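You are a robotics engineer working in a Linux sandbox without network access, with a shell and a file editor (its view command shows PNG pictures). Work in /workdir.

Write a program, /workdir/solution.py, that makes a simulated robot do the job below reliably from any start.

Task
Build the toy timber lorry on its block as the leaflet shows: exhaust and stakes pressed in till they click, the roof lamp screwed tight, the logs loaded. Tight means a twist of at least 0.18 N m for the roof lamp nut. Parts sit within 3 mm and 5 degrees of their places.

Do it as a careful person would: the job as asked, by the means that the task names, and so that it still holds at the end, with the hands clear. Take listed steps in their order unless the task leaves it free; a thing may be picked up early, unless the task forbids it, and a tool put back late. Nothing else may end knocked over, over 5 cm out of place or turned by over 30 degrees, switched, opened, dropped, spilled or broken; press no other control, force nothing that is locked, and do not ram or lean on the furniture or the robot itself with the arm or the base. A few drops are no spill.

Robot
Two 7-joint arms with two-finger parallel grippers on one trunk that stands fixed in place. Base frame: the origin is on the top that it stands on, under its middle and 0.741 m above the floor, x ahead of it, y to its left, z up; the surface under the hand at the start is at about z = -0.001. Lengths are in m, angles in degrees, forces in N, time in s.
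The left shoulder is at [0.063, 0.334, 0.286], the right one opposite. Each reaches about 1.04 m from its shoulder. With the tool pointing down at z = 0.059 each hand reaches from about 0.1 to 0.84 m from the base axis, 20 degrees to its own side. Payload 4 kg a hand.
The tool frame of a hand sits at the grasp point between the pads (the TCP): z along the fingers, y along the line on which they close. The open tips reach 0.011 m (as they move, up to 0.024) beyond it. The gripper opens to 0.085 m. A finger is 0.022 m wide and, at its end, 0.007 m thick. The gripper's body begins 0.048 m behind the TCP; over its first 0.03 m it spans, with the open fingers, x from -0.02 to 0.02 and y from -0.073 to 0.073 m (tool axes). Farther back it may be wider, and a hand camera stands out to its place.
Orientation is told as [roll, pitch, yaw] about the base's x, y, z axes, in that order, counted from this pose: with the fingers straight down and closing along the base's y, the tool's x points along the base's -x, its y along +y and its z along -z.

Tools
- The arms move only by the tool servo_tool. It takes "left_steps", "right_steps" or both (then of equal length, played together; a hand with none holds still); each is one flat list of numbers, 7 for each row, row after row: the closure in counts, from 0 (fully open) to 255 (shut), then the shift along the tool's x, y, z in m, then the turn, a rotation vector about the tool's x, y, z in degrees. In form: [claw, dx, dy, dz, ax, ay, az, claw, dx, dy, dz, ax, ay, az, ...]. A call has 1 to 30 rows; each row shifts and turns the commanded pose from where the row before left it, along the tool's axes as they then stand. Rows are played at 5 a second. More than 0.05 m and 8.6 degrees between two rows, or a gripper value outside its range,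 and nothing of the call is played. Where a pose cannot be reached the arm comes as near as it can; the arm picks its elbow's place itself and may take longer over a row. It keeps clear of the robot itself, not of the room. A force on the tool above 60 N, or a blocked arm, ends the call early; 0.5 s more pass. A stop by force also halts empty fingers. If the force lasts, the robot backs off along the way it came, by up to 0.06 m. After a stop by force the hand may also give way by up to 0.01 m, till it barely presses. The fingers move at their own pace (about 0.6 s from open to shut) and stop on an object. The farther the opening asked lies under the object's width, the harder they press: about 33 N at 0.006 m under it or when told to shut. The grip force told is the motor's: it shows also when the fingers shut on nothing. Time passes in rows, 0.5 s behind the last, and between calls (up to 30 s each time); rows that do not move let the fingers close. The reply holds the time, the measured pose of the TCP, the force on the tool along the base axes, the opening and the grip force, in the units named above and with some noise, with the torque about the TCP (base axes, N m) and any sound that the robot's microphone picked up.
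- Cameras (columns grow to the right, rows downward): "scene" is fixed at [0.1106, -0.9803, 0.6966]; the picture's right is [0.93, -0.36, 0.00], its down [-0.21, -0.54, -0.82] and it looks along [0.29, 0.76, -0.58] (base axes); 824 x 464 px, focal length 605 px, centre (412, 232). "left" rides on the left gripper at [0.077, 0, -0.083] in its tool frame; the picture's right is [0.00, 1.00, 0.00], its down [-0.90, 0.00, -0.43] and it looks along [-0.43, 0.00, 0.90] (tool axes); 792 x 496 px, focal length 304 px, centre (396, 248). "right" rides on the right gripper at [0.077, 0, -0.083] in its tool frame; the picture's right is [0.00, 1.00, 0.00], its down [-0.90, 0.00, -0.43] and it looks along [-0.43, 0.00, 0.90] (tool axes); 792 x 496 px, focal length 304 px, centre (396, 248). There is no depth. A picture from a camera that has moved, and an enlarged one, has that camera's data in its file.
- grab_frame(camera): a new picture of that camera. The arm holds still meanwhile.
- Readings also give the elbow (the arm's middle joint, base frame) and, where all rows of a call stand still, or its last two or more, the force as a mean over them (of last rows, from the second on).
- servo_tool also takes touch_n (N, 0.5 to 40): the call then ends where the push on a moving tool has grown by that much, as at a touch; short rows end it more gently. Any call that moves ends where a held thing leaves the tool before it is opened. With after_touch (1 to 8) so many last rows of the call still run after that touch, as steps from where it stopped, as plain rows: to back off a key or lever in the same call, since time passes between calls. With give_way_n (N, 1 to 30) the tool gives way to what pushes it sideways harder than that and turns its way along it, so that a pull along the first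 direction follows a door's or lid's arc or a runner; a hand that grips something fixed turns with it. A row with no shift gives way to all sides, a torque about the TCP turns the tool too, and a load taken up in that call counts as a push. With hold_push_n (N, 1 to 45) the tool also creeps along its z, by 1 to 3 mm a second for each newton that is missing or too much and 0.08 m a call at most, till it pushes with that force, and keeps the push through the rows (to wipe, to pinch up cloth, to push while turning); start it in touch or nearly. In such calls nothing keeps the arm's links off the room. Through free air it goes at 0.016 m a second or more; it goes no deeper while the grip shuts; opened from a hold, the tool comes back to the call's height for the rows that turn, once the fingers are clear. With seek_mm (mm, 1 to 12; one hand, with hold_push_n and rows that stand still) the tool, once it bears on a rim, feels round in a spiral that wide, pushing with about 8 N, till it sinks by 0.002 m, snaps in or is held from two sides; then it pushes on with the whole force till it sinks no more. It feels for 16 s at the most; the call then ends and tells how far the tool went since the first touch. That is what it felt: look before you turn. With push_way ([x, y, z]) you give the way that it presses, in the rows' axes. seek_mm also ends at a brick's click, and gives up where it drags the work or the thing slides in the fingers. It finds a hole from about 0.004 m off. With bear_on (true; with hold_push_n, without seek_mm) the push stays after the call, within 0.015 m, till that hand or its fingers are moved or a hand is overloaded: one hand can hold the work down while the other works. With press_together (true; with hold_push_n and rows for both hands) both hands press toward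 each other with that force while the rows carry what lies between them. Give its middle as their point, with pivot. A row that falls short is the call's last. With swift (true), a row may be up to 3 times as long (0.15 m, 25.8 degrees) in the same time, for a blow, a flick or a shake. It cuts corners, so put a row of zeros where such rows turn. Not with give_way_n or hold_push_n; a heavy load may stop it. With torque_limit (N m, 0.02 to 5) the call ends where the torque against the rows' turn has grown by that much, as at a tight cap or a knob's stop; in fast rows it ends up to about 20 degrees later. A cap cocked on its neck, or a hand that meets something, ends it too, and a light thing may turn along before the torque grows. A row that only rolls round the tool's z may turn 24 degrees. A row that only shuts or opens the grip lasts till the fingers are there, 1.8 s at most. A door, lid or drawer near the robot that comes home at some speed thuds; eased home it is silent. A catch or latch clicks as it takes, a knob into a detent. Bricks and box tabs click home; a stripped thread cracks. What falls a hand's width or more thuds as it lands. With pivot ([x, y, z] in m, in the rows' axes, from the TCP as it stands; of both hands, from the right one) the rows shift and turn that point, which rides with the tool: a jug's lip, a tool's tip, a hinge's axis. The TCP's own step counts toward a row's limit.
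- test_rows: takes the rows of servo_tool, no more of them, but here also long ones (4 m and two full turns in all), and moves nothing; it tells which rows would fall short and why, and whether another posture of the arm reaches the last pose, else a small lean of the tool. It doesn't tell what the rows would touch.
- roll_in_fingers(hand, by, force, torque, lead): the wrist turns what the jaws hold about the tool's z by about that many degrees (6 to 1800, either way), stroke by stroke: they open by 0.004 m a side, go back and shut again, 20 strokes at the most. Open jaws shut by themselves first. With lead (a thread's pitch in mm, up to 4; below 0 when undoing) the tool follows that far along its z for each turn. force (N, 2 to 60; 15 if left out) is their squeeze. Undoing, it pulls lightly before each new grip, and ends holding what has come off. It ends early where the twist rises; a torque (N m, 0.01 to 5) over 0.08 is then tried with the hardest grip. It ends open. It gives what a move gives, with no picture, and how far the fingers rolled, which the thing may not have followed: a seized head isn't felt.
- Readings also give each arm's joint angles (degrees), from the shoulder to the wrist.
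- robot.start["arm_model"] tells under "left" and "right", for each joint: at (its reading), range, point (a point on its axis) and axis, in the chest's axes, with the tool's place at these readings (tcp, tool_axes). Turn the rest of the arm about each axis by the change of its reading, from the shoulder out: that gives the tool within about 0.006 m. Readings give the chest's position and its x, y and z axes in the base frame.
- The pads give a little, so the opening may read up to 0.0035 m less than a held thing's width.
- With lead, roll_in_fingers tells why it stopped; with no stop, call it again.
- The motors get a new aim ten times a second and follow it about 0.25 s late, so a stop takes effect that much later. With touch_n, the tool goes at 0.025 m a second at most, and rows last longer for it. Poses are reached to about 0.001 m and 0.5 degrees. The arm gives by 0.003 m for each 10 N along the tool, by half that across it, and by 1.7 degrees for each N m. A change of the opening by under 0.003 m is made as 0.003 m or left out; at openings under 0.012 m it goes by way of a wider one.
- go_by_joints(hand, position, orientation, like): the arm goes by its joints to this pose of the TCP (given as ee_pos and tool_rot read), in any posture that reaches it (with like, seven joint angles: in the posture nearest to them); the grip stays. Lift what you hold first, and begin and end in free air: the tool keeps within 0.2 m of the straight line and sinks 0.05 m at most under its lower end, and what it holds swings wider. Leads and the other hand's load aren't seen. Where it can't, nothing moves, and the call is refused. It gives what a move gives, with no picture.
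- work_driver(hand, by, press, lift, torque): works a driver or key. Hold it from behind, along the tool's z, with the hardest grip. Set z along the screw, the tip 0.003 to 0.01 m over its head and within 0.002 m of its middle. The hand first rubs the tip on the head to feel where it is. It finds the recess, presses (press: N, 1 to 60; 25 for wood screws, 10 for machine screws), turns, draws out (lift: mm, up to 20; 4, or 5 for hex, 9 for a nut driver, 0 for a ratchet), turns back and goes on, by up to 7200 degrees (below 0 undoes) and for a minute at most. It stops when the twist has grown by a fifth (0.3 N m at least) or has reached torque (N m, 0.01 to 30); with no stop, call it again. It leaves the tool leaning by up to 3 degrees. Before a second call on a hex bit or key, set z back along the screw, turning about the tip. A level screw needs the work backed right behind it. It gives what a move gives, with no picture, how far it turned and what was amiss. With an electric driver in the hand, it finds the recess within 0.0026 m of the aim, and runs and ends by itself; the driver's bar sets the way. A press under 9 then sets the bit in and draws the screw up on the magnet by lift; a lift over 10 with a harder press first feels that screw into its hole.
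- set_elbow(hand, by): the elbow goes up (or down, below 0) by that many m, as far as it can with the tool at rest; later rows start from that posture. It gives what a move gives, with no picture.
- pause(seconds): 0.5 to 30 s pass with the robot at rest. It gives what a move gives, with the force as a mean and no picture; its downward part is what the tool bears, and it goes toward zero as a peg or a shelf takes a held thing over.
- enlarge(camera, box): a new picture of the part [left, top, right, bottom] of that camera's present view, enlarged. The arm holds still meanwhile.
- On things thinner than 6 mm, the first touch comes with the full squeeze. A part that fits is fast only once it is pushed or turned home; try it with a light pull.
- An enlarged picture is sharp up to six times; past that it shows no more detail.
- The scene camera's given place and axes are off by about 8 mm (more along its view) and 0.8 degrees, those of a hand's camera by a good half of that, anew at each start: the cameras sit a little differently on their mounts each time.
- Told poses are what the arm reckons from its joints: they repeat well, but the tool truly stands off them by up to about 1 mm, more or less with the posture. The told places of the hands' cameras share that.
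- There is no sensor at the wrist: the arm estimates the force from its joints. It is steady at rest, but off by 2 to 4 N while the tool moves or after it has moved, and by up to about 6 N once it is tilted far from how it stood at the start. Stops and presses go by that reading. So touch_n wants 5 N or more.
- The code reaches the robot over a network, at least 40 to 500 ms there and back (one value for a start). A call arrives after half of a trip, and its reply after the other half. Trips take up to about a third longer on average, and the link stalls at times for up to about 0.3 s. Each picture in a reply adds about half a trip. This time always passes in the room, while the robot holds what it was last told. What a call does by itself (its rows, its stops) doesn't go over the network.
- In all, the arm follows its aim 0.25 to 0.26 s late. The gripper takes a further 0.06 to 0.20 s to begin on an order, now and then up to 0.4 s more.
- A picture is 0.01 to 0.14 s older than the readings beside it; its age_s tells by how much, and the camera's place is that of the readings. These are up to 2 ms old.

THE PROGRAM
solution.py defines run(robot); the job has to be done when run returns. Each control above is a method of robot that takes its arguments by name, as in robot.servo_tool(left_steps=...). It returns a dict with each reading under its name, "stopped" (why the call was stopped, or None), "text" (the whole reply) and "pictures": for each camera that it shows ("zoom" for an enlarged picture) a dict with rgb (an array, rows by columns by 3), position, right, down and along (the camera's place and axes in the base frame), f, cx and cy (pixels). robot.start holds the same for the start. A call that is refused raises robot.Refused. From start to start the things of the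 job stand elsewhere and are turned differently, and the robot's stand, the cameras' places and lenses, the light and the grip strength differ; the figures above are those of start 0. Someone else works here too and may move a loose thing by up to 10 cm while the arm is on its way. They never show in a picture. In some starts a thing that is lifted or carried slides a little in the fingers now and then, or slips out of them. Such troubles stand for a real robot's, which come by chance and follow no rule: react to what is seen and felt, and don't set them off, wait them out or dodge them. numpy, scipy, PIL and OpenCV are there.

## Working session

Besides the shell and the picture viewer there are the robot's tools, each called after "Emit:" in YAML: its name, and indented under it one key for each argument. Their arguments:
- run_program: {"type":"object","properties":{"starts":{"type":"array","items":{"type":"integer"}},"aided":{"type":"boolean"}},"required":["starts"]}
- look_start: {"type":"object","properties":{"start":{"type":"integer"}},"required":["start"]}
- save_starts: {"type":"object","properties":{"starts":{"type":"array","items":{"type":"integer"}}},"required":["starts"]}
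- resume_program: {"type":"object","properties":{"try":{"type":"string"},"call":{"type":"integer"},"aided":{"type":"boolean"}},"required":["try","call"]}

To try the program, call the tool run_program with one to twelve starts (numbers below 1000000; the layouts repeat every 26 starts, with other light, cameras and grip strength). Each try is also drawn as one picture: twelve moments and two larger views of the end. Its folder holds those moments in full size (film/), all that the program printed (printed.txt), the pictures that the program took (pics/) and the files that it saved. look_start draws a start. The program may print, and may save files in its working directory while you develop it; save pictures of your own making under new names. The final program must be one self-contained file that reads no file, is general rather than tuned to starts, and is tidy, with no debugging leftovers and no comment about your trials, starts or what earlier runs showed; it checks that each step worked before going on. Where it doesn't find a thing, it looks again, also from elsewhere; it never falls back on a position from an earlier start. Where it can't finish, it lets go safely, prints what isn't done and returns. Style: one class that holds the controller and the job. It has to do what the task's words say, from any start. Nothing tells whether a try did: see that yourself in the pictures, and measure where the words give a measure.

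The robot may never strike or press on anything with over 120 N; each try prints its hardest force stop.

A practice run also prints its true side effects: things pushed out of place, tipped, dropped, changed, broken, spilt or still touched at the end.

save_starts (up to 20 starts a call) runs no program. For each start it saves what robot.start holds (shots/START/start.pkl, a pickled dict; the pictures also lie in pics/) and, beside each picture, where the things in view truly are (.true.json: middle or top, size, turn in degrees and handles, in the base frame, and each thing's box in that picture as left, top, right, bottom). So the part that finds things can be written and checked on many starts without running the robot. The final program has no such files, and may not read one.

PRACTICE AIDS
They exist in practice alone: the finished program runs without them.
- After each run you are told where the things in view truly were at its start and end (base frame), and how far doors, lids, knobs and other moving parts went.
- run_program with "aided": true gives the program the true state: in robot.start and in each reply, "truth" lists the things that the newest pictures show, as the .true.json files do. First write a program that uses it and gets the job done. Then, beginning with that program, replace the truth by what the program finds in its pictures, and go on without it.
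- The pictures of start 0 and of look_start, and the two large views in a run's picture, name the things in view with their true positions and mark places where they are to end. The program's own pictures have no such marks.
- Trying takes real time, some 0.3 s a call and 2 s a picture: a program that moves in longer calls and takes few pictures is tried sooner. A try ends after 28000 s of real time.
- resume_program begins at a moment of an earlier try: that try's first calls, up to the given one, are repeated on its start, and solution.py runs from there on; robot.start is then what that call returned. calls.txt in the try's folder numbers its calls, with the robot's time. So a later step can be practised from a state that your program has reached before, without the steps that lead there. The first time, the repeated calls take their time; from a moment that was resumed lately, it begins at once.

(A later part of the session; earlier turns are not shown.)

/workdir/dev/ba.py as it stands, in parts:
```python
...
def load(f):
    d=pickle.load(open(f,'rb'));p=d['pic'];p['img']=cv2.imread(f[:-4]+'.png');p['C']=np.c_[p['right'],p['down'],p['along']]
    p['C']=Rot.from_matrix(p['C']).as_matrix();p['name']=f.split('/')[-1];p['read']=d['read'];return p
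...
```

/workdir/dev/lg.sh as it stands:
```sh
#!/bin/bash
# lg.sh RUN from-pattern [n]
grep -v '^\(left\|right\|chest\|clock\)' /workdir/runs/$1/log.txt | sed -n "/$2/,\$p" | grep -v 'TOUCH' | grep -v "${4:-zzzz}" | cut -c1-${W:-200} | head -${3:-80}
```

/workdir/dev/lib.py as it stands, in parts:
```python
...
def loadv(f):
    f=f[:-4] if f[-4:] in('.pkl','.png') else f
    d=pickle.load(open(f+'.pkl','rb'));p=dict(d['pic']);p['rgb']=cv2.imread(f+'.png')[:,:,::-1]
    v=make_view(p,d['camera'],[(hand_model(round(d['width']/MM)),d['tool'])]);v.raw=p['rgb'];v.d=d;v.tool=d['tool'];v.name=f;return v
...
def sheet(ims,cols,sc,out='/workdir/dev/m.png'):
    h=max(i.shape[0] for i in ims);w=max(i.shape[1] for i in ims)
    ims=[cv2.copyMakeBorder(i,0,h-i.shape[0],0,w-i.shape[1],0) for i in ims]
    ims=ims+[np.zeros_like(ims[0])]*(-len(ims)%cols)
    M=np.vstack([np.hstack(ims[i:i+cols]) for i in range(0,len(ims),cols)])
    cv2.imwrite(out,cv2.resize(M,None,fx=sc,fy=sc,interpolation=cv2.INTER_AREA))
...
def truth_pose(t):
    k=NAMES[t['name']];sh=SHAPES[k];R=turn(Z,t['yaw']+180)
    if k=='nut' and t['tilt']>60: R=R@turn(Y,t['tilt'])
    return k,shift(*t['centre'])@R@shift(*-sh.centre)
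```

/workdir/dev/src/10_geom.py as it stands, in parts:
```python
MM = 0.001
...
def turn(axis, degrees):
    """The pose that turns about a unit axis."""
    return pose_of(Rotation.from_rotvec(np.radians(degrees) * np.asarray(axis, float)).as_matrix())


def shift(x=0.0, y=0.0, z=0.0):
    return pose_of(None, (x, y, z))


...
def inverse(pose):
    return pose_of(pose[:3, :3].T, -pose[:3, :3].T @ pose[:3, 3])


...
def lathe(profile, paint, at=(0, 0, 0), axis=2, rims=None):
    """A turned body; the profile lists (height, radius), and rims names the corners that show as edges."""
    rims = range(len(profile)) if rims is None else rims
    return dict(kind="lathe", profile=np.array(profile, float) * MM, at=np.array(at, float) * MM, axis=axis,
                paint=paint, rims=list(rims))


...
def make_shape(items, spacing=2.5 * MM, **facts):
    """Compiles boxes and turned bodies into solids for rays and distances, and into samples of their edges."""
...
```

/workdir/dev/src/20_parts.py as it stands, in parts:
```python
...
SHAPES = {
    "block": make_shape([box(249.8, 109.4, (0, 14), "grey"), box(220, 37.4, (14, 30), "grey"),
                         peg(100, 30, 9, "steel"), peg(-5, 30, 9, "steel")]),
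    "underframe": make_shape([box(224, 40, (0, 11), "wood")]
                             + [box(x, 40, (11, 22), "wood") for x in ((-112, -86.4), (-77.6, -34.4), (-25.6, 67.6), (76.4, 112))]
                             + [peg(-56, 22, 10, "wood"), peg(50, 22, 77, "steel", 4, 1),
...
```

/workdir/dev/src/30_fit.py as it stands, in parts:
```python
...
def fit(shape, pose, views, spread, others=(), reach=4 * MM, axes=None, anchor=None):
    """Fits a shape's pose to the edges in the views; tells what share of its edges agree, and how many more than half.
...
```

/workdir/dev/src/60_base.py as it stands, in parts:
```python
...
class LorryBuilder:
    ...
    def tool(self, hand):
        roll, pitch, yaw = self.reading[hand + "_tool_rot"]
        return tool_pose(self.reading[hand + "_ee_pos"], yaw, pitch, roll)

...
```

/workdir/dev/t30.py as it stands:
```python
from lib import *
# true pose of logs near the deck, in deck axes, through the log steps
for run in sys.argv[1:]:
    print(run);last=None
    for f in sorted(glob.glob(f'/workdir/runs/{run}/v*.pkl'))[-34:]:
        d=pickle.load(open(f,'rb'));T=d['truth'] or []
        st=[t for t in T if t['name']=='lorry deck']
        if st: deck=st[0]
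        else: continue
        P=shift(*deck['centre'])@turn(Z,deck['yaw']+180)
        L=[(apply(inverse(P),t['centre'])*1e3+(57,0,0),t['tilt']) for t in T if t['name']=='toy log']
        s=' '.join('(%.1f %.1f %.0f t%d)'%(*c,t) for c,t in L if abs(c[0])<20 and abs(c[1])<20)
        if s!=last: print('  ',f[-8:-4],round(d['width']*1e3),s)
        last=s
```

```bash
cd /workdir/dev; ./lg.sh 020_start3 'STEP log' 75; python t30.py 020_start3 020_start1 020_start7 020_start8 020_start9; ls ../runs/020_start3/v*.png | tail -1
```

```text
[595 1183s c60] === STEP log [-0.057 -0.008  0.072]
[595 1183s c61] plan log left 4.4 grip (0.0 0.0 22.0 | 180.0 0.0 0.0) pick (354.7 -23.1 30.7 | -174.8 -0.1 61.4) put (352.7 99.2 98.3 | -179.5 -0.6 79.2) 30
[599 1191s c62] refit log (348.1 -36.0 11.1 | 0.0 0.0 61.3) share 0.89 colour 0.82 [(60, 0)] err [ 0.1 -0.  -0.9] yaw 0 tilt 11
[599 1191s c62] plan log left 2.5 grip (12.0 0.0 22.0 | 180.0 0.0 0.0) pick (353.9 -25.5 33.0 | 180.0 0.0 61.3) put (350.5 87.4 98.2 | 179.5 0.6 -100.8) 30
[603 1196s c62] refit log (347.1 -36.6 10.7 | -0.0 -0.0 61.3) share 0.85 colour 0.83 [(111, 0)] err [-0.9 -0.6 -1.3] yaw 0 tilt 11
[603 1196s c63] plan log left 2.4 grip (-12.0 0.0 22.0 | 180.0 0.0 180.0) pick (352.9 -26.1 32.6 | 180.0 -0.0 61.3) put (350.5 87.4 98.2 | 179.5 0.6 -100.8) 30
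[607 1203s c63] gripped log width 16.0 of 16.3 off (-0.0 -0.2 0.4 | -0.3 -0.0 -0.1) 34.3
[612 1213s c63] in hand log (-0.3 -0.2 0.4 | 0.0 -0.8 -0.0) 0.82
[612 1213s c63] lorry (-1.0 0.2 1.3 | 0.0 0.1 0.4) 0.72
[612 1213s c63] host deck (0.2 0.0 52.1 | -0.0 0.0 0.0)
[616 1217s c63] in hand log (0.1 0.1 -2.0 | 0.0 1.5 0.1) 0.80
[616 1217s c63] lorry (-1.6 -0.4 -0.3 | -0.0 0.1 0.0) 0.72
[616 1217s c63] host deck (-0.1 0.1 52.1 | -0.0 0.0 0.1)
[620 1228s c63]   down (-0.5 -0.1 0.7 | -0.0 0.4 -0.0) [-3.7, 0.3, 7.8]
[625 1233s c63] SITS log (-0.2 0.6 -0.8 | 0.0 1.2 0.0) 0.80
[625 1233s c63] === STEP log [-0.057  0.008  0.072]
[625 1233s c66] plan log left 6.7 grip (0.0 0.0 22.0 | 180.0 0.0 180.0) pick (465.9 -105.4 35.7 | 178.9 1.0 -102.0) put (337.1 99.9 115.5 | 179.5 0.4 -100.4) 30
[630 1242s c66] refit log (467.7 -104.8 9.0 | 0.0 -4.7 80.1) share 0.73 colour 0.88 [(35, 0)] err [ 1.7  0.2 -3. ] yaw -178 tilt 11
[630 1242s c69] plan log left 8.3 grip (0.0 0.0 22.0 | 180.0 0.0 180.0) pick (467.4 -106.6 30.9 | -180.0 4.7 -99.9) put (337.1 99.9 115.5 | 179.5 0.4 -100.4) 30
[634 1248s c69] refit log (467.9 -105.4 8.1 | 0.0 -5.6 80.4) share 0.59 colour 0.78 [(24, 0)] err [ 1.9 -0.4 -3.9] yaw -178 tilt 11
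[634 1248s c71] plan log left 9.0 grip (-12.0 0.0 22.0 | 180.0 0.0 0.0) pick (469.5 -95.8 31.2 | 180.0 5.6 -99.6) put (334.9 88.1 115.4 | -179.5 -0.4 79.6) 30
[638 1256s c71] gripped log width 16.0 of 16.3 off (0.3 -0.1 -0.4 | -0.0 0.2 -0.0) 34.6
[643 1266s c71] in hand log (0.2 0.1 -3.9 | -0.0 4.7 -0.2) 0.73
[643 1266s c71] lorry (1.3 1.4 -1.4 | 0.1 -0.0 0.7) 0.67
[643 1266s c71] host deck (-0.1 -1.1 52.1 | 0.0 0.0 -0.6)
[647 1270s c71] in hand log (0.3 -0.0 -0.2 | 0.0 -0.0 0.1) 0.70
[647 1270s c71] lorry (-0.3 -0.9 0.5 | 0.1 0.0 -0.4) 0.71
[647 1270s c71] host deck (0.2 -0.1 52.1 | -0.0 0.0 -0.2)
[651 1282s c71]   down (0.5 -0.0 2.2 | -0.2 0.1 0.1) [-2.1, -1.8, 3.6]
[656 1287s c71] SITS log (-1.3 0.5 1.5 | 0.0 0.3 0.3) 0.50
[664 1307s c72] lorry (-0.3 -0.5 -0.8 | -0.4 0.3 -0.2) 0.88
[664 1307s c72] host deck (-0.1 -0.1 52.1 | -0.0 0.1 0.1)
[664 1307s c72] SITS log (0.8 1.2 0.3 | -0.0 0.1 -0.0) 0.73
[664 1307s c72] === STEP log [-0.057  0.     0.086]
[664 1307s c73] plan log left 3.1 grip (0.0 0.0 22.0 | 180.0 0.0 180.0) pick (160.3 -163.2 35.7 | -179.2 7.7 -71.3) put (345.3 99.8 116.3 | 179.7 0.1 -100.4) 30
[672 1331s c73] refit log (158.1 -159.0 9.8 | 0.0 -0.9 107.9) share 0.81 colour 0.88 [(31, 0)] err [-0.9  1.  -2.2] yaw -0 tilt 11
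[672 1331s c74] plan log left 2.9 grip (0.0 0.0 22.0 | 180.0 0.0 180.0) pick (158.2 -159.4 31.8 | 180.0 0.9 -72.1) put (345.3 99.8 116.3 | 179.7 0.1 -100.4) 30
[676 1336s c74] refit log (159.2 -159.2 11.2 | 0.0 -0.6 108.1) share 0.77 colour 0.90 [(87, 0)] err [ 0.2  0.8 -0.8] yaw 0 tilt 11
[676 1336s c74] plan log left 2.2 grip (0.0 0.0 22.0 | 180.0 0.0 180.0) pick (159.3 -159.4 33.2 | 180.0 0.6 -71.9) put (345.3 99.8 116.3 | 179.7 0.1 -100.4) 30
[680 1343s c74] gripped log width 16.0 of 16.3 off (-0.6 0.4 0.1 | -0.2 0.2 0.0) 35.1
[685 1350s c75] in hand log (-0.4 -0.0 0.3 | 0.0 0.0 0.1) 0.80
[685 1350s c75] lorry (-0.0 0.2 1.3 | 0.0 -0.0 -0.0) 0.73
[685 1350s c75] host deck (-0.0 0.0 52.1 | -0.0 0.0 0.1)
[688 1353s c75] in hand log (0.1 -0.1 -0.4 | -0.0 0.5 -0.1) 0.78
[688 1353s c75] lorry (-0.7 -0.4 0.2 | -0.0 0.0 -0.1) 0.74
[688 1353s c75] host deck (-0.0 0.2 52.1 | -0.0 0.0 0.2)
[692 1356s c75] in hand log (0.1 0.0 -0.1 | -0.0 0.1 -0.0) 0.78
[692 1356s c75] lorry (-0.1 -0.1 0.1 | -0.0 0.0 -0.0) 0.75
[692 1356s c75] host deck (-0.0 0.2 52.0 | -0.0 0.0 0.2)
[696 1368s c75]   down (-0.5 0.5 2.6 | 0.2 -0.1 -0.1) [-2.1, -1.5, 1.5]
[701 1373s c75] SITS log (0.5 -0.2 -0.7 | -0.0 1.3 -0.2) 0.53
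[709 1395s c75] lorry (0.9 0.6 -1.1 | -0.0 0.1 0.1) 0.84
[709 1395s c75] host deck (0.2 -0.2 52.0 | -0.0 0.1 0.2)
[709 1395s c75] SITS log (0.1 0.0 -0.6 | 0.0 -0.1 -0.0) 0.53
[709 1395s c76] refit log (345.0 100.4 90.1 | -0.0 0.0 79.5) share 0.53 colour 0.81 [(9, 0)] err [0.  0.4 0.1] yaw -0 tilt 3
[709 1395s c76] TROUBLE the log has not stayed at its place 
[709 1395s c78] plan log right 4.1 grip (0.0 0.0 22.0 | 180.0 0.0 180.0) pick (345.0 100.4 112.0 | 180.0 0.0 79.5) put (345.0 100.4 116.8 | -179.7 0.1 79.6) 30
[714 1406s c78] refit log (346.0 99.5 91.8 | 0.0 -0.8 80.0) share 0.71 colour 0.88 [(33, 0)] err [ 1.  -0.5  1.8] yaw -0 tilt 3
[714 1406s c79] plan log right 2.8 grip (0.0 0.0 22.0 | 180.0 0.0 180.0) pick (346.0 99.2 113.8 | 180.0 -0.8 80.0) put (345.0 100.4 116.8 | -179.7 0.1 79.6) 30
[718 1411s c79] refit log (344.5 100.6 90.1 | -0.0 -0.0 79.5) share 0.67 colour 0.90 [(53, 0)] err [-0.5  0.6  0.1] yaw -0 tilt 3
[718 1411s c80] plan log right 4.1 grip (0.0 0.0 22.0 | 180.0 0.0 180.0) pick (344.5 100.6 112.1 | 180.0 -0.0 79.5) put (345.0 100.4 116.8 | -179.7 0.1 79.6) 30
[722 1418s c80] gripped log width 16.3 of 16.3 off (0.2 0.1 0.3 | -0.2 -0.2 -0.1) 34.8
[727 1423s c80] in hand log (-1.1 -0.0 0.7 | -0.0 0.2 0.1) 0.87
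[727 1423s c80] lorry (0.0 1.5 -1.0 | 0.1 -0.0 0.9) 0.66
[727 1423s c80] host deck (-0.4 -1.1 52.1 | 0.0 0.0 -0.6)
[731 1427s c80] in hand log (-0.0 -0.0 0.3 | 0.0 -0.3 -0.1) 0.88
[731 1427s c80] lorry (0.6 -1.5 1.0 | -0.0 0.0 -0.7) 0.75
[731 1427s c80] host deck (-0.2 -0.0 52.1 | -0.0 0.0 -0.1)
[735 1438s c80]   down (0.2 0.1 3.0 | -0.1 -0.0 -0.0) [-0.3, 1.0, 0.6]
[740 1444s c80] SITS log (2.0 0.2 1.1 | -0.0 -1.3 0.1) 0.76
[748 1468s c81] lorry (-0.9 -0.1 -0.3 | -0.1 -0.0 -0.1) 0.88
[748 1468s c81] SITS underframe (-0.0 -0.1 0.0 | 0.0 0.0 0.1) 0.96
[748 1468s c81] SITS wheel set (0.8 0.1 -0.9 | -0.3 0.0 0.4) 0.83
[748 1468s c81] SITS wheel set (0.9 1.1 0.0 | -0.2 0.0 0.4) 0.81
[748 1468s c81] SITS wheel set (0.5 0.2 0.7 | -0.3 0.0 0.3) 0.82
020_start3
   v082 18 
   v092 16 (-1.5 -8.3 64 t11)
   v093 23 (-2.6 -7.5 10 t6)
   v097 16 (-4.2 7.5 77 t12) (-2.6 -7.5 10 t6)
   v098 23 (-4.4 8.5 10 t8) (-2.6 -7.5 10 t6)
   v104 16 (-4.4 8.5 10 t8) (-2.6 -7.5 10 t6) (-1.9 -0.2 86 t11)
   v105 16 (-4.4 8.5 10 t8) (-2.6 -7.5 10 t6) (-1.9 -0.2 82 t11)
   v106 22 (-4.4 8.5 10 t8) (-2.4 -8.4 9 t11) (-0.9 -0.0 23 t3)
   v111 16 (-4.4 8.5 9 t11) (-2.4 -8.4 9 t11)
   v112 16 (-4.4 8.5 9 t11) (-2.4 -8.4 9 t11) (0.1 0.1 80 t3)
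   v113 22 (-4.4 8.5 9 t11) (-2.4 -8.4 9 t11) (1.1 0.3 23 t1)
020_start1
   v068 18 
   v085 16 (-0.3 -8.0 63 t11)
   v086 22 (-0.3 -8.0 10 t11)
   v091 16 (-0.8 8.0 77 t11) (-0.3 -8.0 10 t11)
   v092 22 (-1.8 8.1 10 t11) (-0.3 -8.0 10 t11)
   v098 17 (-1.8 8.1 10 t11) (-0.0 -0.0 77 t1) (-0.3 -8.0 10 t11)
   v099 22 (-1.8 8.1 10 t11) (-1.0 0.0 24 t1) (-0.3 -8.0 10 t11)
020_start7
   v063 18 
   v082 16 (-0.0 -7.0 63 t2)
   v083 22 (0.2 -8.0 10 t5)
   v088 16 (0.3 8.5 78 t154) (0.2 -8.0 10 t5)
   v089 22 (0.3 8.5 10 t154) (0.2 -8.0 10 t5)
   v093 16 (0.3 8.5 10 t154) (-1.2 2.0 80 t11) (0.2 -8.0 10 t5)
   v094 22 (0.0 9.5 10 t146) (-1.9 0.8 24 t15) (0.2 -8.0 10 t5)
020_start8
   v064 12 
   v084 16 (-0.4 -8.1 63 t8)
   v085 22 (0.7 -8.9 10 t11)
   v089 16 (0.7 -8.9 10 t11) (-0.8 7.0 78 t11)
   v090 22 (0.7 -8.9 10 t11) (-0.1 9.2 10 t17)
   v094 16 (-0.5 -1.0 78 t12) (0.7 -8.9 10 t11) (-0.1 9.2 10 t17)
   v095 22 (-0.9 1.0 24 t6) (0.5 -7.9 10 t10) (-0.1 9.2 10 t17)
020_start9
   v071 26 
   v083 16 (-1.5 -8.3 62 t11)
   v084 22 (-0.6 -7.1 10 t11)
   v090 16 (-0.3 8.2 78 t12) (-0.6 -7.1 10 t11)
   v091 22 (-1.4 9.0 10 t11) (-0.5 -8.1 10 t14)
   v094 31 (-0.5 -8.1 10 t14)
   v098 16 (-1.4 9.0 10 t11) (-0.5 -8.1 10 t14)
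   v099 16 (-0.1 1.1 77 t51) (-1.4 9.0 10 t11) (-0.5 -8.1 10 t14)
   v100 22 (-0.9 -0.0 24 t51) (-2.4 8.8 10 t11) (-1.5 -8.3 10 t11)
   v101 22 (-0.9 -0.0 24 t51) (-1.5 -8.3 10 t11)
   v102 64 (-0.9 -0.0 24 t51) (-2.4 8.8 10 t11) (-1.5 -8.3 10 t11)
   v103 64 (-0.9 -0.0 24 t51) (-1.5 -8.3 10 t11)
   v104 64 (-0.9 -0.0 24 t51) (-2.4 8.8 10 t11) (-1.5 -8.3 10 t11)
../runs/020_start3/v115.png
```

```bash
cd /workdir/dev; cat > t32.py <<'E'
from lib import *
ims=[]
for f in ['020_start3/v092','020_start3/v097','020_start3/v098','020_start3/v095','020_start7/v093','020_start9/v090']:
    v=loadv('../runs/'+f);ims.append(np.ascontiguousarray(v.raw[:,:,::-1]))
sheet(ims,2,1.0)
E
python t32.py
```

```text
(no output)
```

View /workdir/dev/m.png

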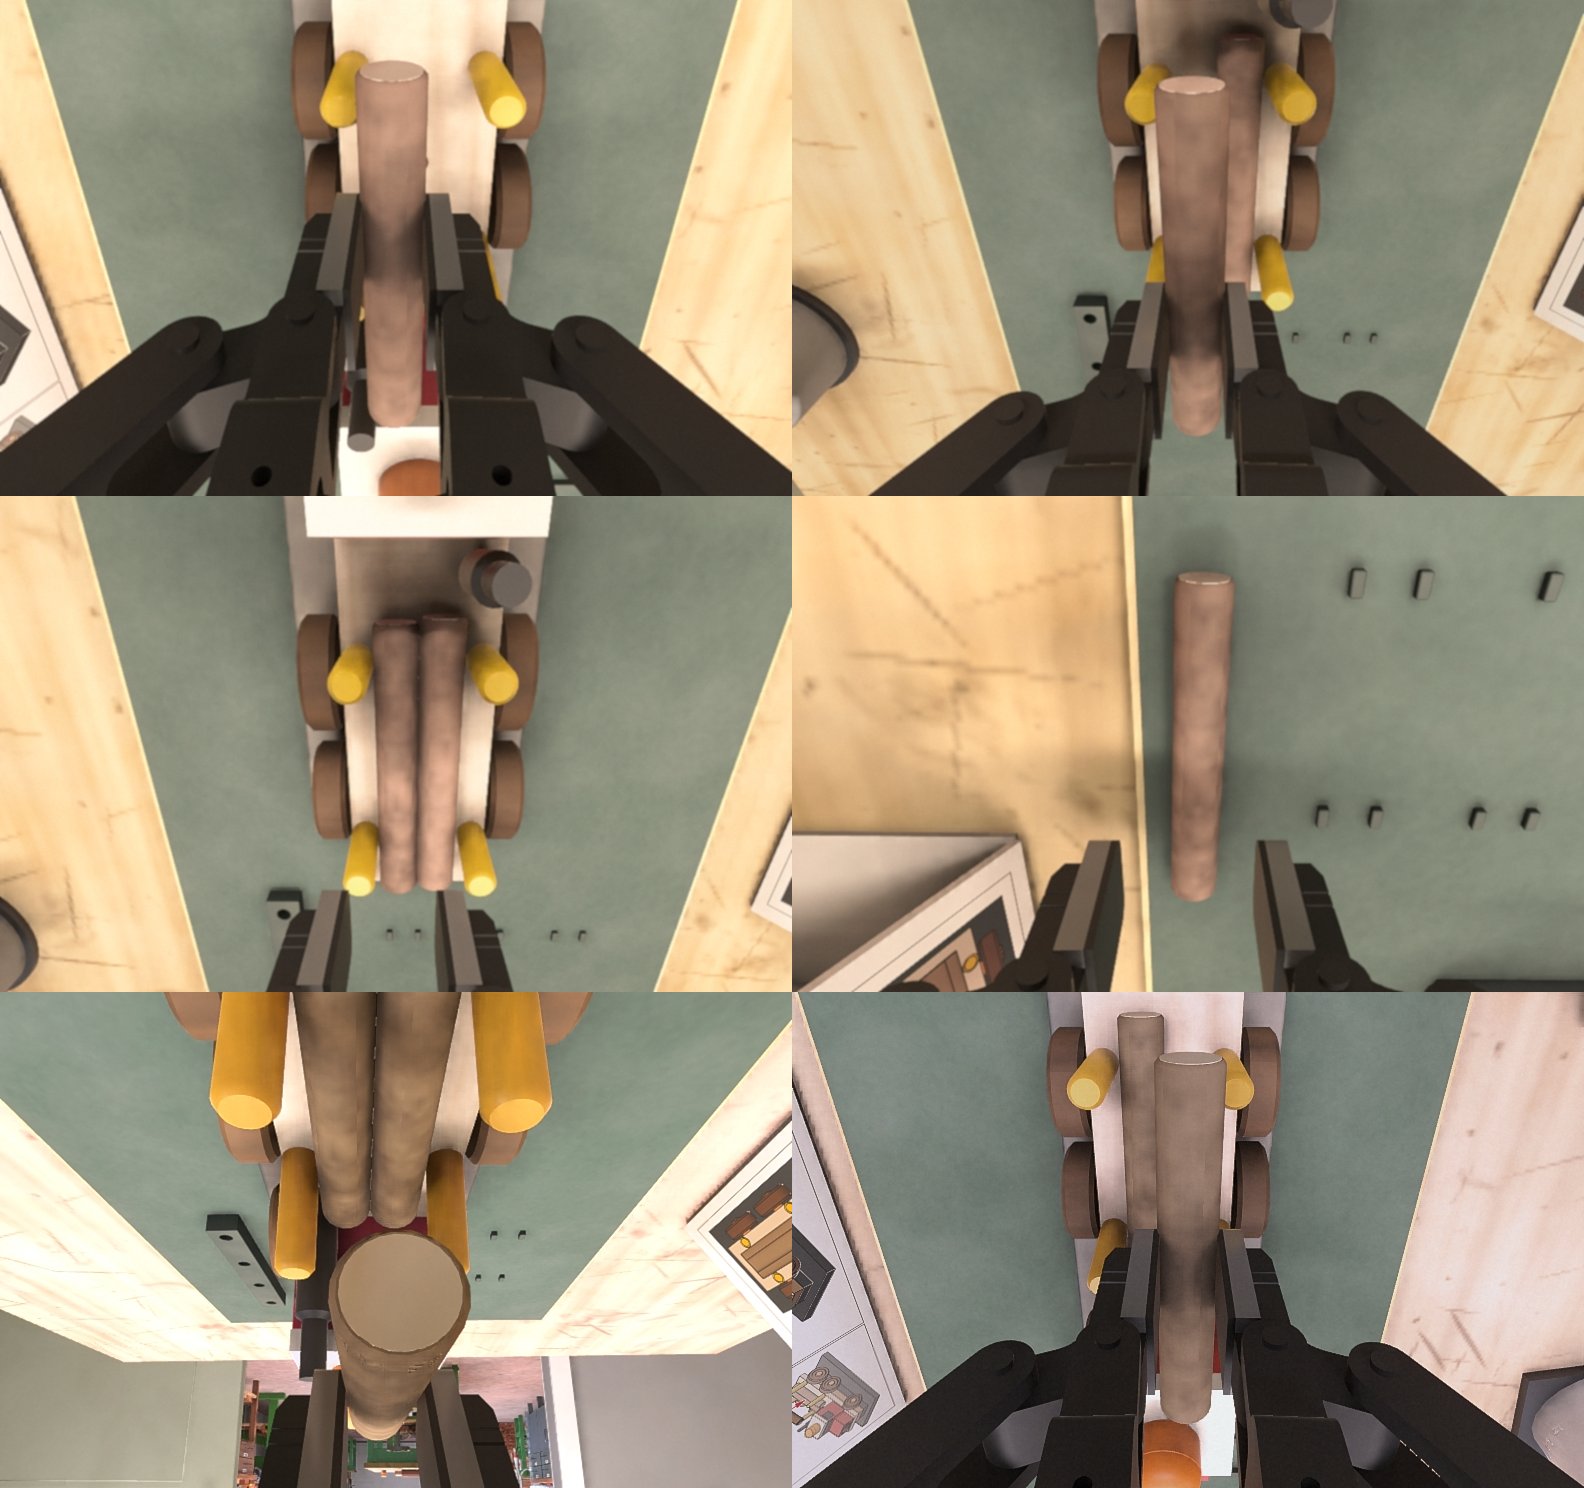

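```bash
cd /workdir/dev; cat > t33.py <<'E'
from lib import *
rng=np.random.default_rng(0)
cases=[]
for run in ['020_start1','020_start3','020_start7','020_start8','020_start9']:
    for f in sorted(glob.glob(f'/workdir/runs/{run}/v*.pkl'))[-34:]:
        d=pickle.load(open(f,'rb'))
        if not 0.014<d['width']<0.0175: continue
        for t in d['truth'] or []:
            if t['name']=='toy log' and np.linalg.norm(np.array(t['centre'])-d['tool'][:3,3])<0.035:
                cases.append((loadv(f),truth_pose(t)[1]))
print(len(cases))
M={'old':SHAPES['log'],
 'cham':make_shape([lathe([(-55,7.2),(-54.3,8.1),(54.3,8.1),(55,7.2)],'bark',axis=0,rims=[0,3])]),
 'cham3':make_shape([lathe([(-55,7.2),(-54.3,8.1),(54.3,8.1),(55,7.2)],'bark',axis=0,rims=[0,3]*3)]),
 'r7.6x3':make_shape([lathe([(-55,7.6),(-54.3,8.1),(54.3,8.1),(55,7.6)],'bark',axis=0,rims=[0,3]*3)]),
 'old3':make_shape([lathe([(-55,8.15),(55,8.15)],'bark',axis=0,rims=[0,1]*3)])}
for name,sh in M.items():
  for slides in [(0,),(0,-3,3)]:
    rng=np.random.default_rng(0);E=[]
    for v,T in cases:
        e=[]
        for k in range(4):
            P=T@shift(rng.uniform(-3,3)*MM,0,rng.uniform(-3,3)*MM)@turn(Y,rng.uniform(-3,3))
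            loc=inverse(v.tool)@P;loc[1,3]=0;P=v.tool@loc
            f=max((fit(sh,P@shift(s*MM),[v],[2*MM,.3*MM,2*MM,1,4,1],reach=2*MM,axes=v.tool) for s in slides),key=lambda f:f.support)
            e.append(np.r_[(inverse(T)@f.pose)[:3,3]*1e3,f.share])
        E.append(e)
    E=np.array(E)
    print(name,slides,'x rms %.2f max %.1f  within-case spread %.2f  z rms %.2f share %.2f min %.2f'%(np.sqrt((E[...,0]**2).mean()),np.abs(E[...,0]).max(),E[...,0].std(1).mean(),np.sqrt((E[...,2]**2).mean()),E[...,3].mean(),E[...,3].min()))
E
python t33.py
```

```text
33
old (0,) x rms 1.95 max 5.8  within-case spread 1.45  z rms 1.17 share 0.80 min 0.59
old (0, -3, 3) x rms 1.00 max 4.6  within-case spread 0.28  z rms 0.95 share 0.83 min 0.66
cham (0,) x rms 1.72 max 4.4  within-case spread 1.25  z rms 1.13 share 0.83 min 0.62
cham (0, -3, 3) x rms 0.51 max 2.9  within-case spread 0.08  z rms 0.91 share 0.87 min 0.64
cham3 (0,) x rms 1.83 max 5.4  within-case spread 1.40  z rms 1.43 share 0.79 min 0.54
cham3 (0, -3, 3) x rms 0.67 max 4.6  within-case spread 0.19  z rms 1.03 share 0.87 min 0.60
r7.6x3 (0,) x rms 1.77 max 4.2  within-case spread 1.33  z rms 1.43 share 0.76 min 0.55
r7.6x3 (0, -3, 3) x rms 0.74 max 3.7  within-case spread 0.19  z rms 1.16 share 0.85 min 0.59
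old3 (0,) x rms 1.96 max 5.7  within-case spread 1.44  z rms 1.40 share 0.74 min 0.50
old3 (0, -3, 3) x rms 0.96 max 4.2  within-case spread 0.34  z rms 1.37 share 0.81 min 0.54
```

```bash
cd /workdir/dev; grep 'found\|refit\|TROUBLE' ../runs/020_start4/log.txt | cut -c1-200 | head -60; echo; cat ../runs/020_start[13789]/log.txt | grep refit | sed 's/.*refit \([a-z ]*\) (.*share \([0-9.]*\) colour \([0-9.]*\).*/\1,\2,\3/' | python -c "
import sys,collections,numpy as np
D=collections.defaultdict(list)
for l in sys.stdin:
    k,a,b=l.split(',');D[k].append((float(a),float(b)))
for k,v in D.items():
    v=np.array(v);r=v[:,0]+.5*np.minimum(v[:,1],.5);print(k,len(v),'share',np.sort(v[:,0])[:5],'col',np.sort(v[:,1])[:5],'rating',np.sort(r)[:5].round(2))
"; grep -n anchor src/*
```

```text
[34 75s c6] found block (350.8 -180.8 1.7 | 0.5 0.1 104.9) 0.96 1.21 err [-0.1  0.2 -2.8] yaw -0 tilt 0
[34 75s c12] found deck (528.1 -62.9 23.2 | 89.2 0.9 104.6) 0.69 0.82 err [345.2 220.7  10.4] yaw 25 tilt 6
[34 75s c14] found underframe (466.6 -151.6 4.2 | 0.3 0.2 104.9) 0.86 1.11 err [-0.2 -0.4 -0.4] yaw -0 tilt 0
[34 75s c15] found bonnet (380.6 195.2 4.4 | 1.0 -1.8 -50.2) 0.84 1.09 err [ 0.7 -1.2 -0.7] yaw -91 tilt 0
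[34 75s c16] found cab (125.9 205.2 0.8 | -0.8 14.8 101.4) 0.94 1.19 err [-0.8 -0.2 -1.1] yaw 0 tilt 15
[34 75s c18] found wheel set (165.3 44.1 24.7 | -7.9 2.0 106.6) 0.79 1.04 err [1.3 1.1 1.7] yaw -0 tilt 8
[34 75s c18] found wheel set (261.5 232.4 23.4 | -7.5 3.5 79.5) 0.79 1.04 err [ 0.5 -0.6  0.4] yaw 178 tilt 10
[34 75s c18] found wheel set (150.8 -94.0 22.9 | -7.0 -2.5 98.3) 0.75 1.00 err [ 0.8  0.  -0.1] yaw -2 tilt 16
[34 75s c19] found log (243.4 -481.6 3.2 | 10.5 3.4 90.7) 0.89 1.14 err [ 1.4 -0.6  0.2] yaw -179 tilt 0
[34 75s c19] found log (368.2 -587.2 13.9 | -16.6 0.3 69.5) 0.84 1.09 err [0.2 0.8 0.9] yaw 1 tilt 11
[34 75s c19] found log (474.0 -510.5 13.5 | 1.1 0.2 167.1) 0.79 1.04 err [-1.  -0.5  0.5] yaw 0 tilt 11
[34 75s c22] found nut (424.5 31.3 4.9 | 0.0 -0.1 -6.5) 0.99 1.24 err [ 0.4  0.3 -0.1] yaw -24 tilt 0
[34 75s c23] found stake (321.0 -380.5 5.5 | -0.0 0.0 -75.2) 0.96 1.21 err [ 0.   0.5 -1.5] yaw 180 tilt 0
[34 75s c23] found stake (332.3 -423.0 5.4 | -0.0 0.1 -75.2) 0.95 1.20 err [ 0.3  0.  -1.6] yaw 180 tilt 0
[34 75s c23] found stake (343.7 -465.6 5.3 | 0.0 -0.0 -75.2) 0.93 1.18 err [ 0.7  0.4 -1.7] yaw 180 tilt 0
[34 75s c23] found stake (354.4 -508.3 5.5 | -0.1 -0.0 -75.2) 0.93 1.13 err [-0.6 -0.3 -1.5] yaw 180 tilt 0
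[34 75s c23] found exhaust (406.6 143.7 5.3 | -0.1 -0.0 -75.2) 0.88 1.13 
[38 105s c23] refit block (351.2 -182.0 2.7 | 0.0 0.0 104.8) share 0.95 colour 0.55 [(226, 0), (189, 0)] err [ 0.2 -1.  -1.8] yaw -0 tilt 0
[41 112s c23] refit block (350.6 -180.8 2.8 | 0.0 0.0 104.8) share 0.92 colour 0.78 [(419, 0)] err [-0.4  0.2 -1.7] yaw -0 tilt 0
[48 128s c24] refit underframe (466.8 -150.4 4.3 | 0.0 0.0 104.8) share 0.90 colour 0.61 [(200, 0), (-21, 0)] err [-0.2  0.6 -0.2] yaw -0 tilt 0
[52 132s c24] refit underframe (467.1 -150.2 4.1 | -0.0 0.0 104.9) share 0.91 colour 0.68 [(404, 0)] err [ 0.1  0.8 -0.4] yaw -0 tilt 0
[79 165s c25] refit wheel set (151.1 -93.9 23.2 | -6.8 0.0 98.0) share 0.84 colour 0.75 [(98, 0)] err [1.1 0.1 0.2] yaw -2 tilt 16
[83 169s c26] refit wheel set (150.9 -93.9 23.0 | -6.8 0.0 98.0) share 0.83 colour 0.76 [(181, 0)] err [ 0.9  0.1 -0. ] yaw -2 tilt 16
[108 202s c27] refit wheel set (164.8 44.0 23.6 | -7.5 -0.0 106.9) share 0.85 colour 0.79 [(99, 0)] err [0.8 1.  0.6] yaw -0 tilt 8
[112 207s c28] refit wheel set (163.9 43.8 23.3 | -7.6 0.0 106.9) share 0.83 colour 0.78 [(181, 0)] err [-0.1  0.8  0.3] yaw -0 tilt 8
[142 260s c29] refit wheel set (261.5 232.4 23.7 | -7.8 0.0 79.9) share 0.84 colour 0.78 [(98, 0)] err [ 0.5 -0.6  0.7] yaw 179 tilt 10
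[146 264s c29] refit wheel set (261.7 232.5 23.5 | -7.7 -0.0 79.9) share 0.81 colour 0.77 [(178, 0)] err [ 0.7 -0.5  0.5] yaw 179 tilt 10
[171 298s c30] refit deck (552.3 -60.9 5.9 | -92.2 10.9 101.9) share 0.32 colour 0.05 [(-40, 0), (-44, 0), (-50, 0), (-62, 0)] err [349.  217.9  -7.5] yaw 22 tilt 6
[178 310s c36] found deck (552.6 -155.4 14.5 | -89.4 1.4 -75.3) 0.68 0.74 err [369.8 128.2   1.6] yaw -155 tilt 6
[178 310s c36] TROUBLE the deck is not where it was 
[181 317s c36] refit deck (581.7 -145.3 18.6 | 100.6 -7.6 -72.9) share 0.48 colour 0.03 [(-5, 0), (-8, 0), (-8, 0), (-11, 0)] err [378.9 132.4   3.7] yaw -153 tilt 6
[184 321s c39] found deck (699.6 -333.4 22.5 | 84.8 0.0 -23.2) 0.84 1.06 err [502.5 -62.   10.4] yaw -103 tilt 6
[184 321s c39] TROUBLE the deck is not where it was 
[187 327s c39] refit deck (680.2 -355.2 24.0 | 96.1 8.5 157.5) share 0.03 colour 0.09 [(-211, 0), (-221, 0), (-224, 0), (-226, 0)] err [491.3 -64.7   9.9] yaw 77 tilt 6
[205 374s c61] found deck (574.1 -78.4 22.5 | 90.8 -0.1 -74.2) 0.74 0.88 err [371.  199.7   9.4] yaw -154 tilt 6
[205 374s c61] TROUBLE the deck is not where it was 
[211 394s c62] refit deck (546.0 -85.6 12.2 | -88.9 1.6 -75.3) share 0.51 colour 0.06 [(3, 0), (-7, 0), (-9, 0), (-15, 0)] err [363.1 198.   -0.6] yaw -155 tilt 6
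[224 423s c75] found deck (580.3 -264.5 18.1 | -87.8 -1.1 -75.4) 0.72 0.75 err [397.5  19.1   5.5] yaw -155 tilt 6
[224 423s c75] TROUBLE the deck is not where it was 
[228 433s c75] refit deck (593.1 -269.5 68.2 | 88.0 -0.8 -75.0) share 0.61 colour 0.04 [(46, 0), (30, 0), (13, 0), (4, 0)] err [390.    8.7  55.6] yaw -155 tilt 6
[231 437s c77] found deck (711.2 -314.0 22.5 | -97.8 -2.0 1.2) 0.88 1.10 err [518.  -22.6   8.1] yaw -79 tilt 6
[231 437s c77] TROUBLE the deck is not where it was 
[235 443s c77] refit deck (711.3 -316.9 14.4 | 101.0 11.8 -177.7) share 0.07 colour 0.05 [(-183, 0), (-184, 0), (-208, 0), (-212, 0)] err [518.3 -25.6  -0.6] yaw 102 tilt 6
[272 545s c120] found deck (524.0 -40.5 22.0 | 91.5 7.6 104.3) 0.69 0.82 err [341.2 243.    8.7] yaw 24 tilt 6
[272 545s c120] TROUBLE the deck is not where it was 
[278 569s c120] refit deck (519.7 -38.4 31.0 | -90.9 -3.0 -76.1) share 0.45 colour 0.25 [(-21, 0), (-23, 0), (-51, 0), (-79, 0)] err [336.9 245.1  17.9] yaw -156 tilt 6
[285 581s c126] found deck (530.3 -70.7 18.2 | -89.8 1.3 -75.3) 0.67 0.77 err [347.5 212.9   5.3] yaw -155 tilt 6
[285 581s c126] TROUBLE the deck is not where it was 
[288 589s c126] refit deck (543.0 -70.1 -0.7 | -81.7 7.9 -76.7) share 0.53 colour 0.05 [(5, 0), (2, 0), (0, 0), (-12, 0)] err [360.2 213.1 -12.2] yaw -157 tilt 6
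[303 628s c149] found deck (526.5 -35.9 13.6 | -89.1 -0.8 -75.3) 0.63 0.74 err [343.7 247.8   0.8] yaw -155 tilt 6
[303 628s c149] TROUBLE the deck is not where it was 
[307 639s c149] refit deck (550.7 -38.0 14.1 | 96.7 0.8 -76.2) share 0.42 colour 0.12 [(-20, 0), (-21, 0), (-23, 0), (-29, 0)] err [347.6 240.5  -0.2] yaw -156 tilt 6
[316 658s c160] found deck (555.2 -154.5 7.0 | 89.7 -5.1 104.6) 0.72 0.78 err [372.4 129.2  -5.9] yaw 25 tilt 6
[316 658s c160] TROUBLE the deck is not where it was 
[320 669s c161] refit deck (560.6 -168.7 5.7 | 90.6 -0.4 104.1) share 0.35 colour 0.15 [(-64, 0), (-77, 0), (-100, 0), (-107, 0)] err [377.8 114.8  -7.4] yaw 24 tilt 6
[323 674s c163] found deck (548.8 -126.2 25.6 | -88.7 25.8 -74.8) 0.79 0.85 err [366.  157.4  12.8] yaw -155 tilt 6
[323 674s c163] TROUBLE the deck is not where it was 
[326 680s c163] refit deck (545.3 -107.4 19.0 | -95.7 17.3 -76.8) share 0.48 colour 0.17 [(-7, 0), (-37, 0), (-42, 0), (-44, 0)] err [362.4 176.3   5. ] yaw -157 tilt 6
[332 689s c169] found deck (516.1 -16.9 24.3 | 89.4 0.1 104.6) 0.67 0.74 err [333.2 266.7  11.4] yaw 25 tilt 6
[332 689s c169] TROUBLE the deck is not where it was 

block 10 share [0.92 0.94 0.94 0.94 0.94] col [0.86 0.86 0.87 0.87 0.87] rating [1.17 1.19 1.19 1.19 1.19]
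underframe 10 share [0.86 0.87 0.87 0.88 0.88] col [0.43 0.47 0.67 0.7  0.7 ] rating [1.08 1.11 1.12 1.12 1.13]
wheel set 31 share [0.69 0.76 0.78 0.78 0.78] col [0.64 0.64 0.65 0.66 0.67] rating [0.94 1.01 1.03 1.03 1.03]
deck 16 share [0.86 0.89 0.94 0.95 0.95] col [0.59 0.6  0.65 0.68 0.69] rating [1.11 1.14 1.19 1.2  1.2 ]
exhaust 10 share [0.92 0.92 0.93 0.94 0.94] col [0.72 0.78 0.8  0.82 0.85] rating [1.17 1.17 1.18 1.19 1.19]
bonnet 14 share [0.93 0.93 0.95 0.95 0.95] col [0.46 0.61 0.79 0.81 0.82] rating [1.18 1.18 1.18 1.2  1.2 ]
cab 11 share [0.27 0.92 0.95 0.95 0.97] col [0.71 0.75 0.84 0.84 0.86] rating [0.52 1.17 1.2  1.2  1.22]
nut 14 share [0.95 0.95 0.96 0.97 0.98] col [0.34 0.38 0.41 0.46 0.48] rating [1.12 1.15 1.18 1.2  1.2 ]
stake 40 share [0.93 0.94 0.95 0.96 0.96] col [0.61 0.62 0.62 0.63 0.65] rating [1.18 1.19 1.2  1.21 1.21]
log 41 share [0.06 0.53 0.59 0.67 0.69] col [0.17 0.25 0.55 0.64 0.64] rating [0.15 0.78 0.84 0.92 0.94]
src/30_fit.py:117:def fit(shape, pose, views, spread, others=(), reach=4 * MM, axes=None, anchor=None):
src/30_fit.py:120:    spread is how far the pose may differ from the anchor: three shifts (m) and three turns (degrees) in the given axes.
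src/30_fit.py:122:    anchor = pose if anchor is None else anchor
src/30_fit.py:133:            matrix[:6, :6], vector[:6] = prior, -prior @ difference(pose, anchor)
```

```bash
cd /workdir/dev; for s in 1 3 7 8 9; do echo "--- $s"; sed -n '/STEP nut/,/host deck/p' ../runs/020_start$s/log.txt | grep 'down\|ROLL\|lorry\|rim\|SITS\|gripped' | tail -9 | cut -c1-220; done; grep -n roll_in ../runs/020_start1/calls.txt
```

```text
--- 1
[339 615s c50]   down (-0.4 0.2 -12.1 | -0.1 0.1 -0.0) [-1.5, -0.6, 1.4]
[339 615s c50]   rim error 1.1
[343 621s c50]   down (-0.0 0.6 -7.3 | -0.1 -0.0 0.1) [-1.6, -0.7, 0.3]
[344 684s c50] ROLL (-0.5 1.1 -4.4 | 0.2 -0.2 -178.9) ['clock: 683.5', 'fingers rolled: 900.0', 'strokes: 6']
[345 745s c50] ROLL (-1.5 2.3 -1.7 | -0.8 -0.1 -18.8) ['clock: 745.2', 'fingers rolled: 880.0', 'strokes: 6']
[346 794s c50] ROLL (0.5 1.7 -0.4 | 0.4 0.2 -165.8) ['clock: 794.3', 'fingers rolled: 373.0', 'strokes: 5', 'stopped: the twist at the wrist rose to the torque asked for']
[351 799s c50] SITS nut (-1.8 0.8 -0.4 | 0.2 1.2 0.0) 0.84
[363 817s c51] gripped stake width 11.5 of 12.0 off (0.6 -0.3 0.7 | 0.2 0.2 -0.3) 38.8
[368 824s c51] lorry (-0.6 -0.1 0.7 | -0.2 -0.2 0.2) 0.94
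--- 3
[427 769s c55]   down (-0.9 -0.2 -11.2 | -0.1 0.1 0.1) [-1.4, -1.0, 0.4]
[427 769s c55]   rim error 0.2
[431 775s c55]   down (-0.2 0.7 -7.4 | 0.3 -0.3 -0.4) [-2.0, -0.5, 1.5]
[432 837s c55] ROLL (0.8 0.9 -4.1 | -0.3 0.4 -179.9) ['clock: 837.0', 'fingers rolled: 900.0', 'strokes: 6']
[433 898s c55] ROLL (0.4 0.6 -0.8 | -0.2 0.3 -79.6) ['clock: 898.0', 'fingers rolled: 820.0', 'strokes: 6']
[434 948s c55] ROLL (-0.1 1.4 1.0 | -0.1 0.2 119.9) ['clock: 948.4', 'fingers rolled: 425.0', 'strokes: 5', 'stopped: the twist at the wrist rose to the torque asked for']
[439 954s c55] SITS nut (-0.3 0.5 -0.4 | 0.4 1.0 0.0) 0.96
[451 971s c55] gripped stake width 12.0 of 12.0 off (0.2 -0.7 -0.7 | 0.1 -0.3 0.2) 34.7
[457 978s c56] lorry (-0.1 0.9 -0.2 | 0.3 0.1 0.3) 0.82
--- 7
[387 729s c47]   down (-0.1 0.2 -11.3 | 0.0 -0.1 0.1) [-0.4, 1.3, 2.1]
[387 729s c47]   rim error 0.3
[391 735s c47]   down (0.2 0.7 -7.4 | 0.1 -0.0 0.1) [0.4, 0.0, 1.9]
[392 798s c48] ROLL (0.3 0.3 -4.1 | 0.1 -0.1 -179.9) ['clock: 798.4', 'fingers rolled: 900.0', 'strokes: 6']
[393 870s c48] ROLL (-0.5 -0.2 -1.6 | 1.0 0.3 -179.7) ['clock: 870.2', 'fingers rolled: 900.0', 'strokes: 6']
[394 910s c48] ROLL (-0.0 -0.1 -0.6 | -0.1 1.5 136.3) ['clock: 909.9', 'fingers rolled: 351.0', 'strokes: 4', 'stopped: the twist at the wrist rose to the torque asked for']
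[399 915s c48] SITS nut (0.9 1.5 -0.5 | 1.6 1.0 0.0) 0.91
[414 947s c49] gripped stake width 11.5 of 12.0 off (-0.1 -0.4 0.5 | 0.1 -0.0 -0.2) 27.6
[419 954s c49] lorry (0.3 0.8 0.1 | 0.5 0.1 0.1) 0.94
--- 8
[353 610s c41]   down (0.3 -0.2 -11.1 | -0.0 -0.1 0.1) [-2.6, 0.0, -0.3]
[353 610s c41]   rim error 0.1
[357 616s c41]   down (0.7 -0.6 -7.5 | -0.1 -0.1 0.1) [-1.7, -1.1, -0.1]
[358 678s c41] ROLL (2.1 -0.8 -5.2 | -0.7 0.4 119.7) ['clock: 677.7', 'fingers rolled: 840.0', 'strokes: 6']
[359 749s c41] ROLL (1.5 -0.8 -1.9 | -1.4 0.5 120.3) ['clock: 749.2', 'fingers rolled: 900.0', 'strokes: 6']
[360 800s c41] ROLL (2.4 -0.5 -1.2 | 1.7 -0.9 -38.6) ['clock: 799.7', 'fingers rolled: 425.0', 'strokes: 5', 'stopped: the twist at the wrist rose to the torque asked for']
[365 804s c41] SITS nut (0.8 -0.4 -0.4 | -0.0 -1.8 0.0) 0.88
[378 824s c42] gripped stake width 12.0 of 12.0 off (-0.3 0.3 -0.0 | 0.1 -0.2 -0.2) 42.0
[383 830s c42] lorry (-0.9 0.2 -0.3 | 0.2 0.0 0.6) 0.76
--- 9
[369 623s c46]   down (0.4 0.1 -11.6 | 0.1 0.1 0.1) [-0.1, -1.2, 3.8]
[369 623s c46]   rim error 0.6
[373 628s c46]   down (0.0 -0.2 -7.4 | -0.0 0.1 0.1) [-0.1, -0.1, 1.6]
[374 693s c46] ROLL (-1.4 1.1 -4.9 | 0.5 0.1 -179.7) ['clock: 692.8', 'fingers rolled: 900.0', 'strokes: 6']
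[375 753s c46] ROLL (-2.9 1.5 -2.7 | 0.2 0.0 -150.0) ['clock: 752.8', 'fingers rolled: 750.0', 'strokes: 5']
[376 805s c46] ROLL (-2.3 1.6 -2.9 | 0.2 0.4 128.4) ['clock: 805.0', 'fingers rolled: 502.0', 'strokes: 5', 'stopped: the twist at the wrist rose to the torque asked for']
[381 810s c46] SITS nut (0.2 -0.4 -0.2 | 1.2 -0.1 -0.0) 0.98
[394 827s c47] gripped stake width 11.6 of 12.0 off (-0.0 -0.2 0.1 | -0.1 0.1 -0.1) 41.5
[400 834s c47] lorry (0.7 0.6 0.1 | 0.3 0.0 0.5) 0.87
344:344 683.5 s roll_in_fingers
345:345 745.2 s roll_in_fingers
346:346 794.3 s roll_in_fingers
```

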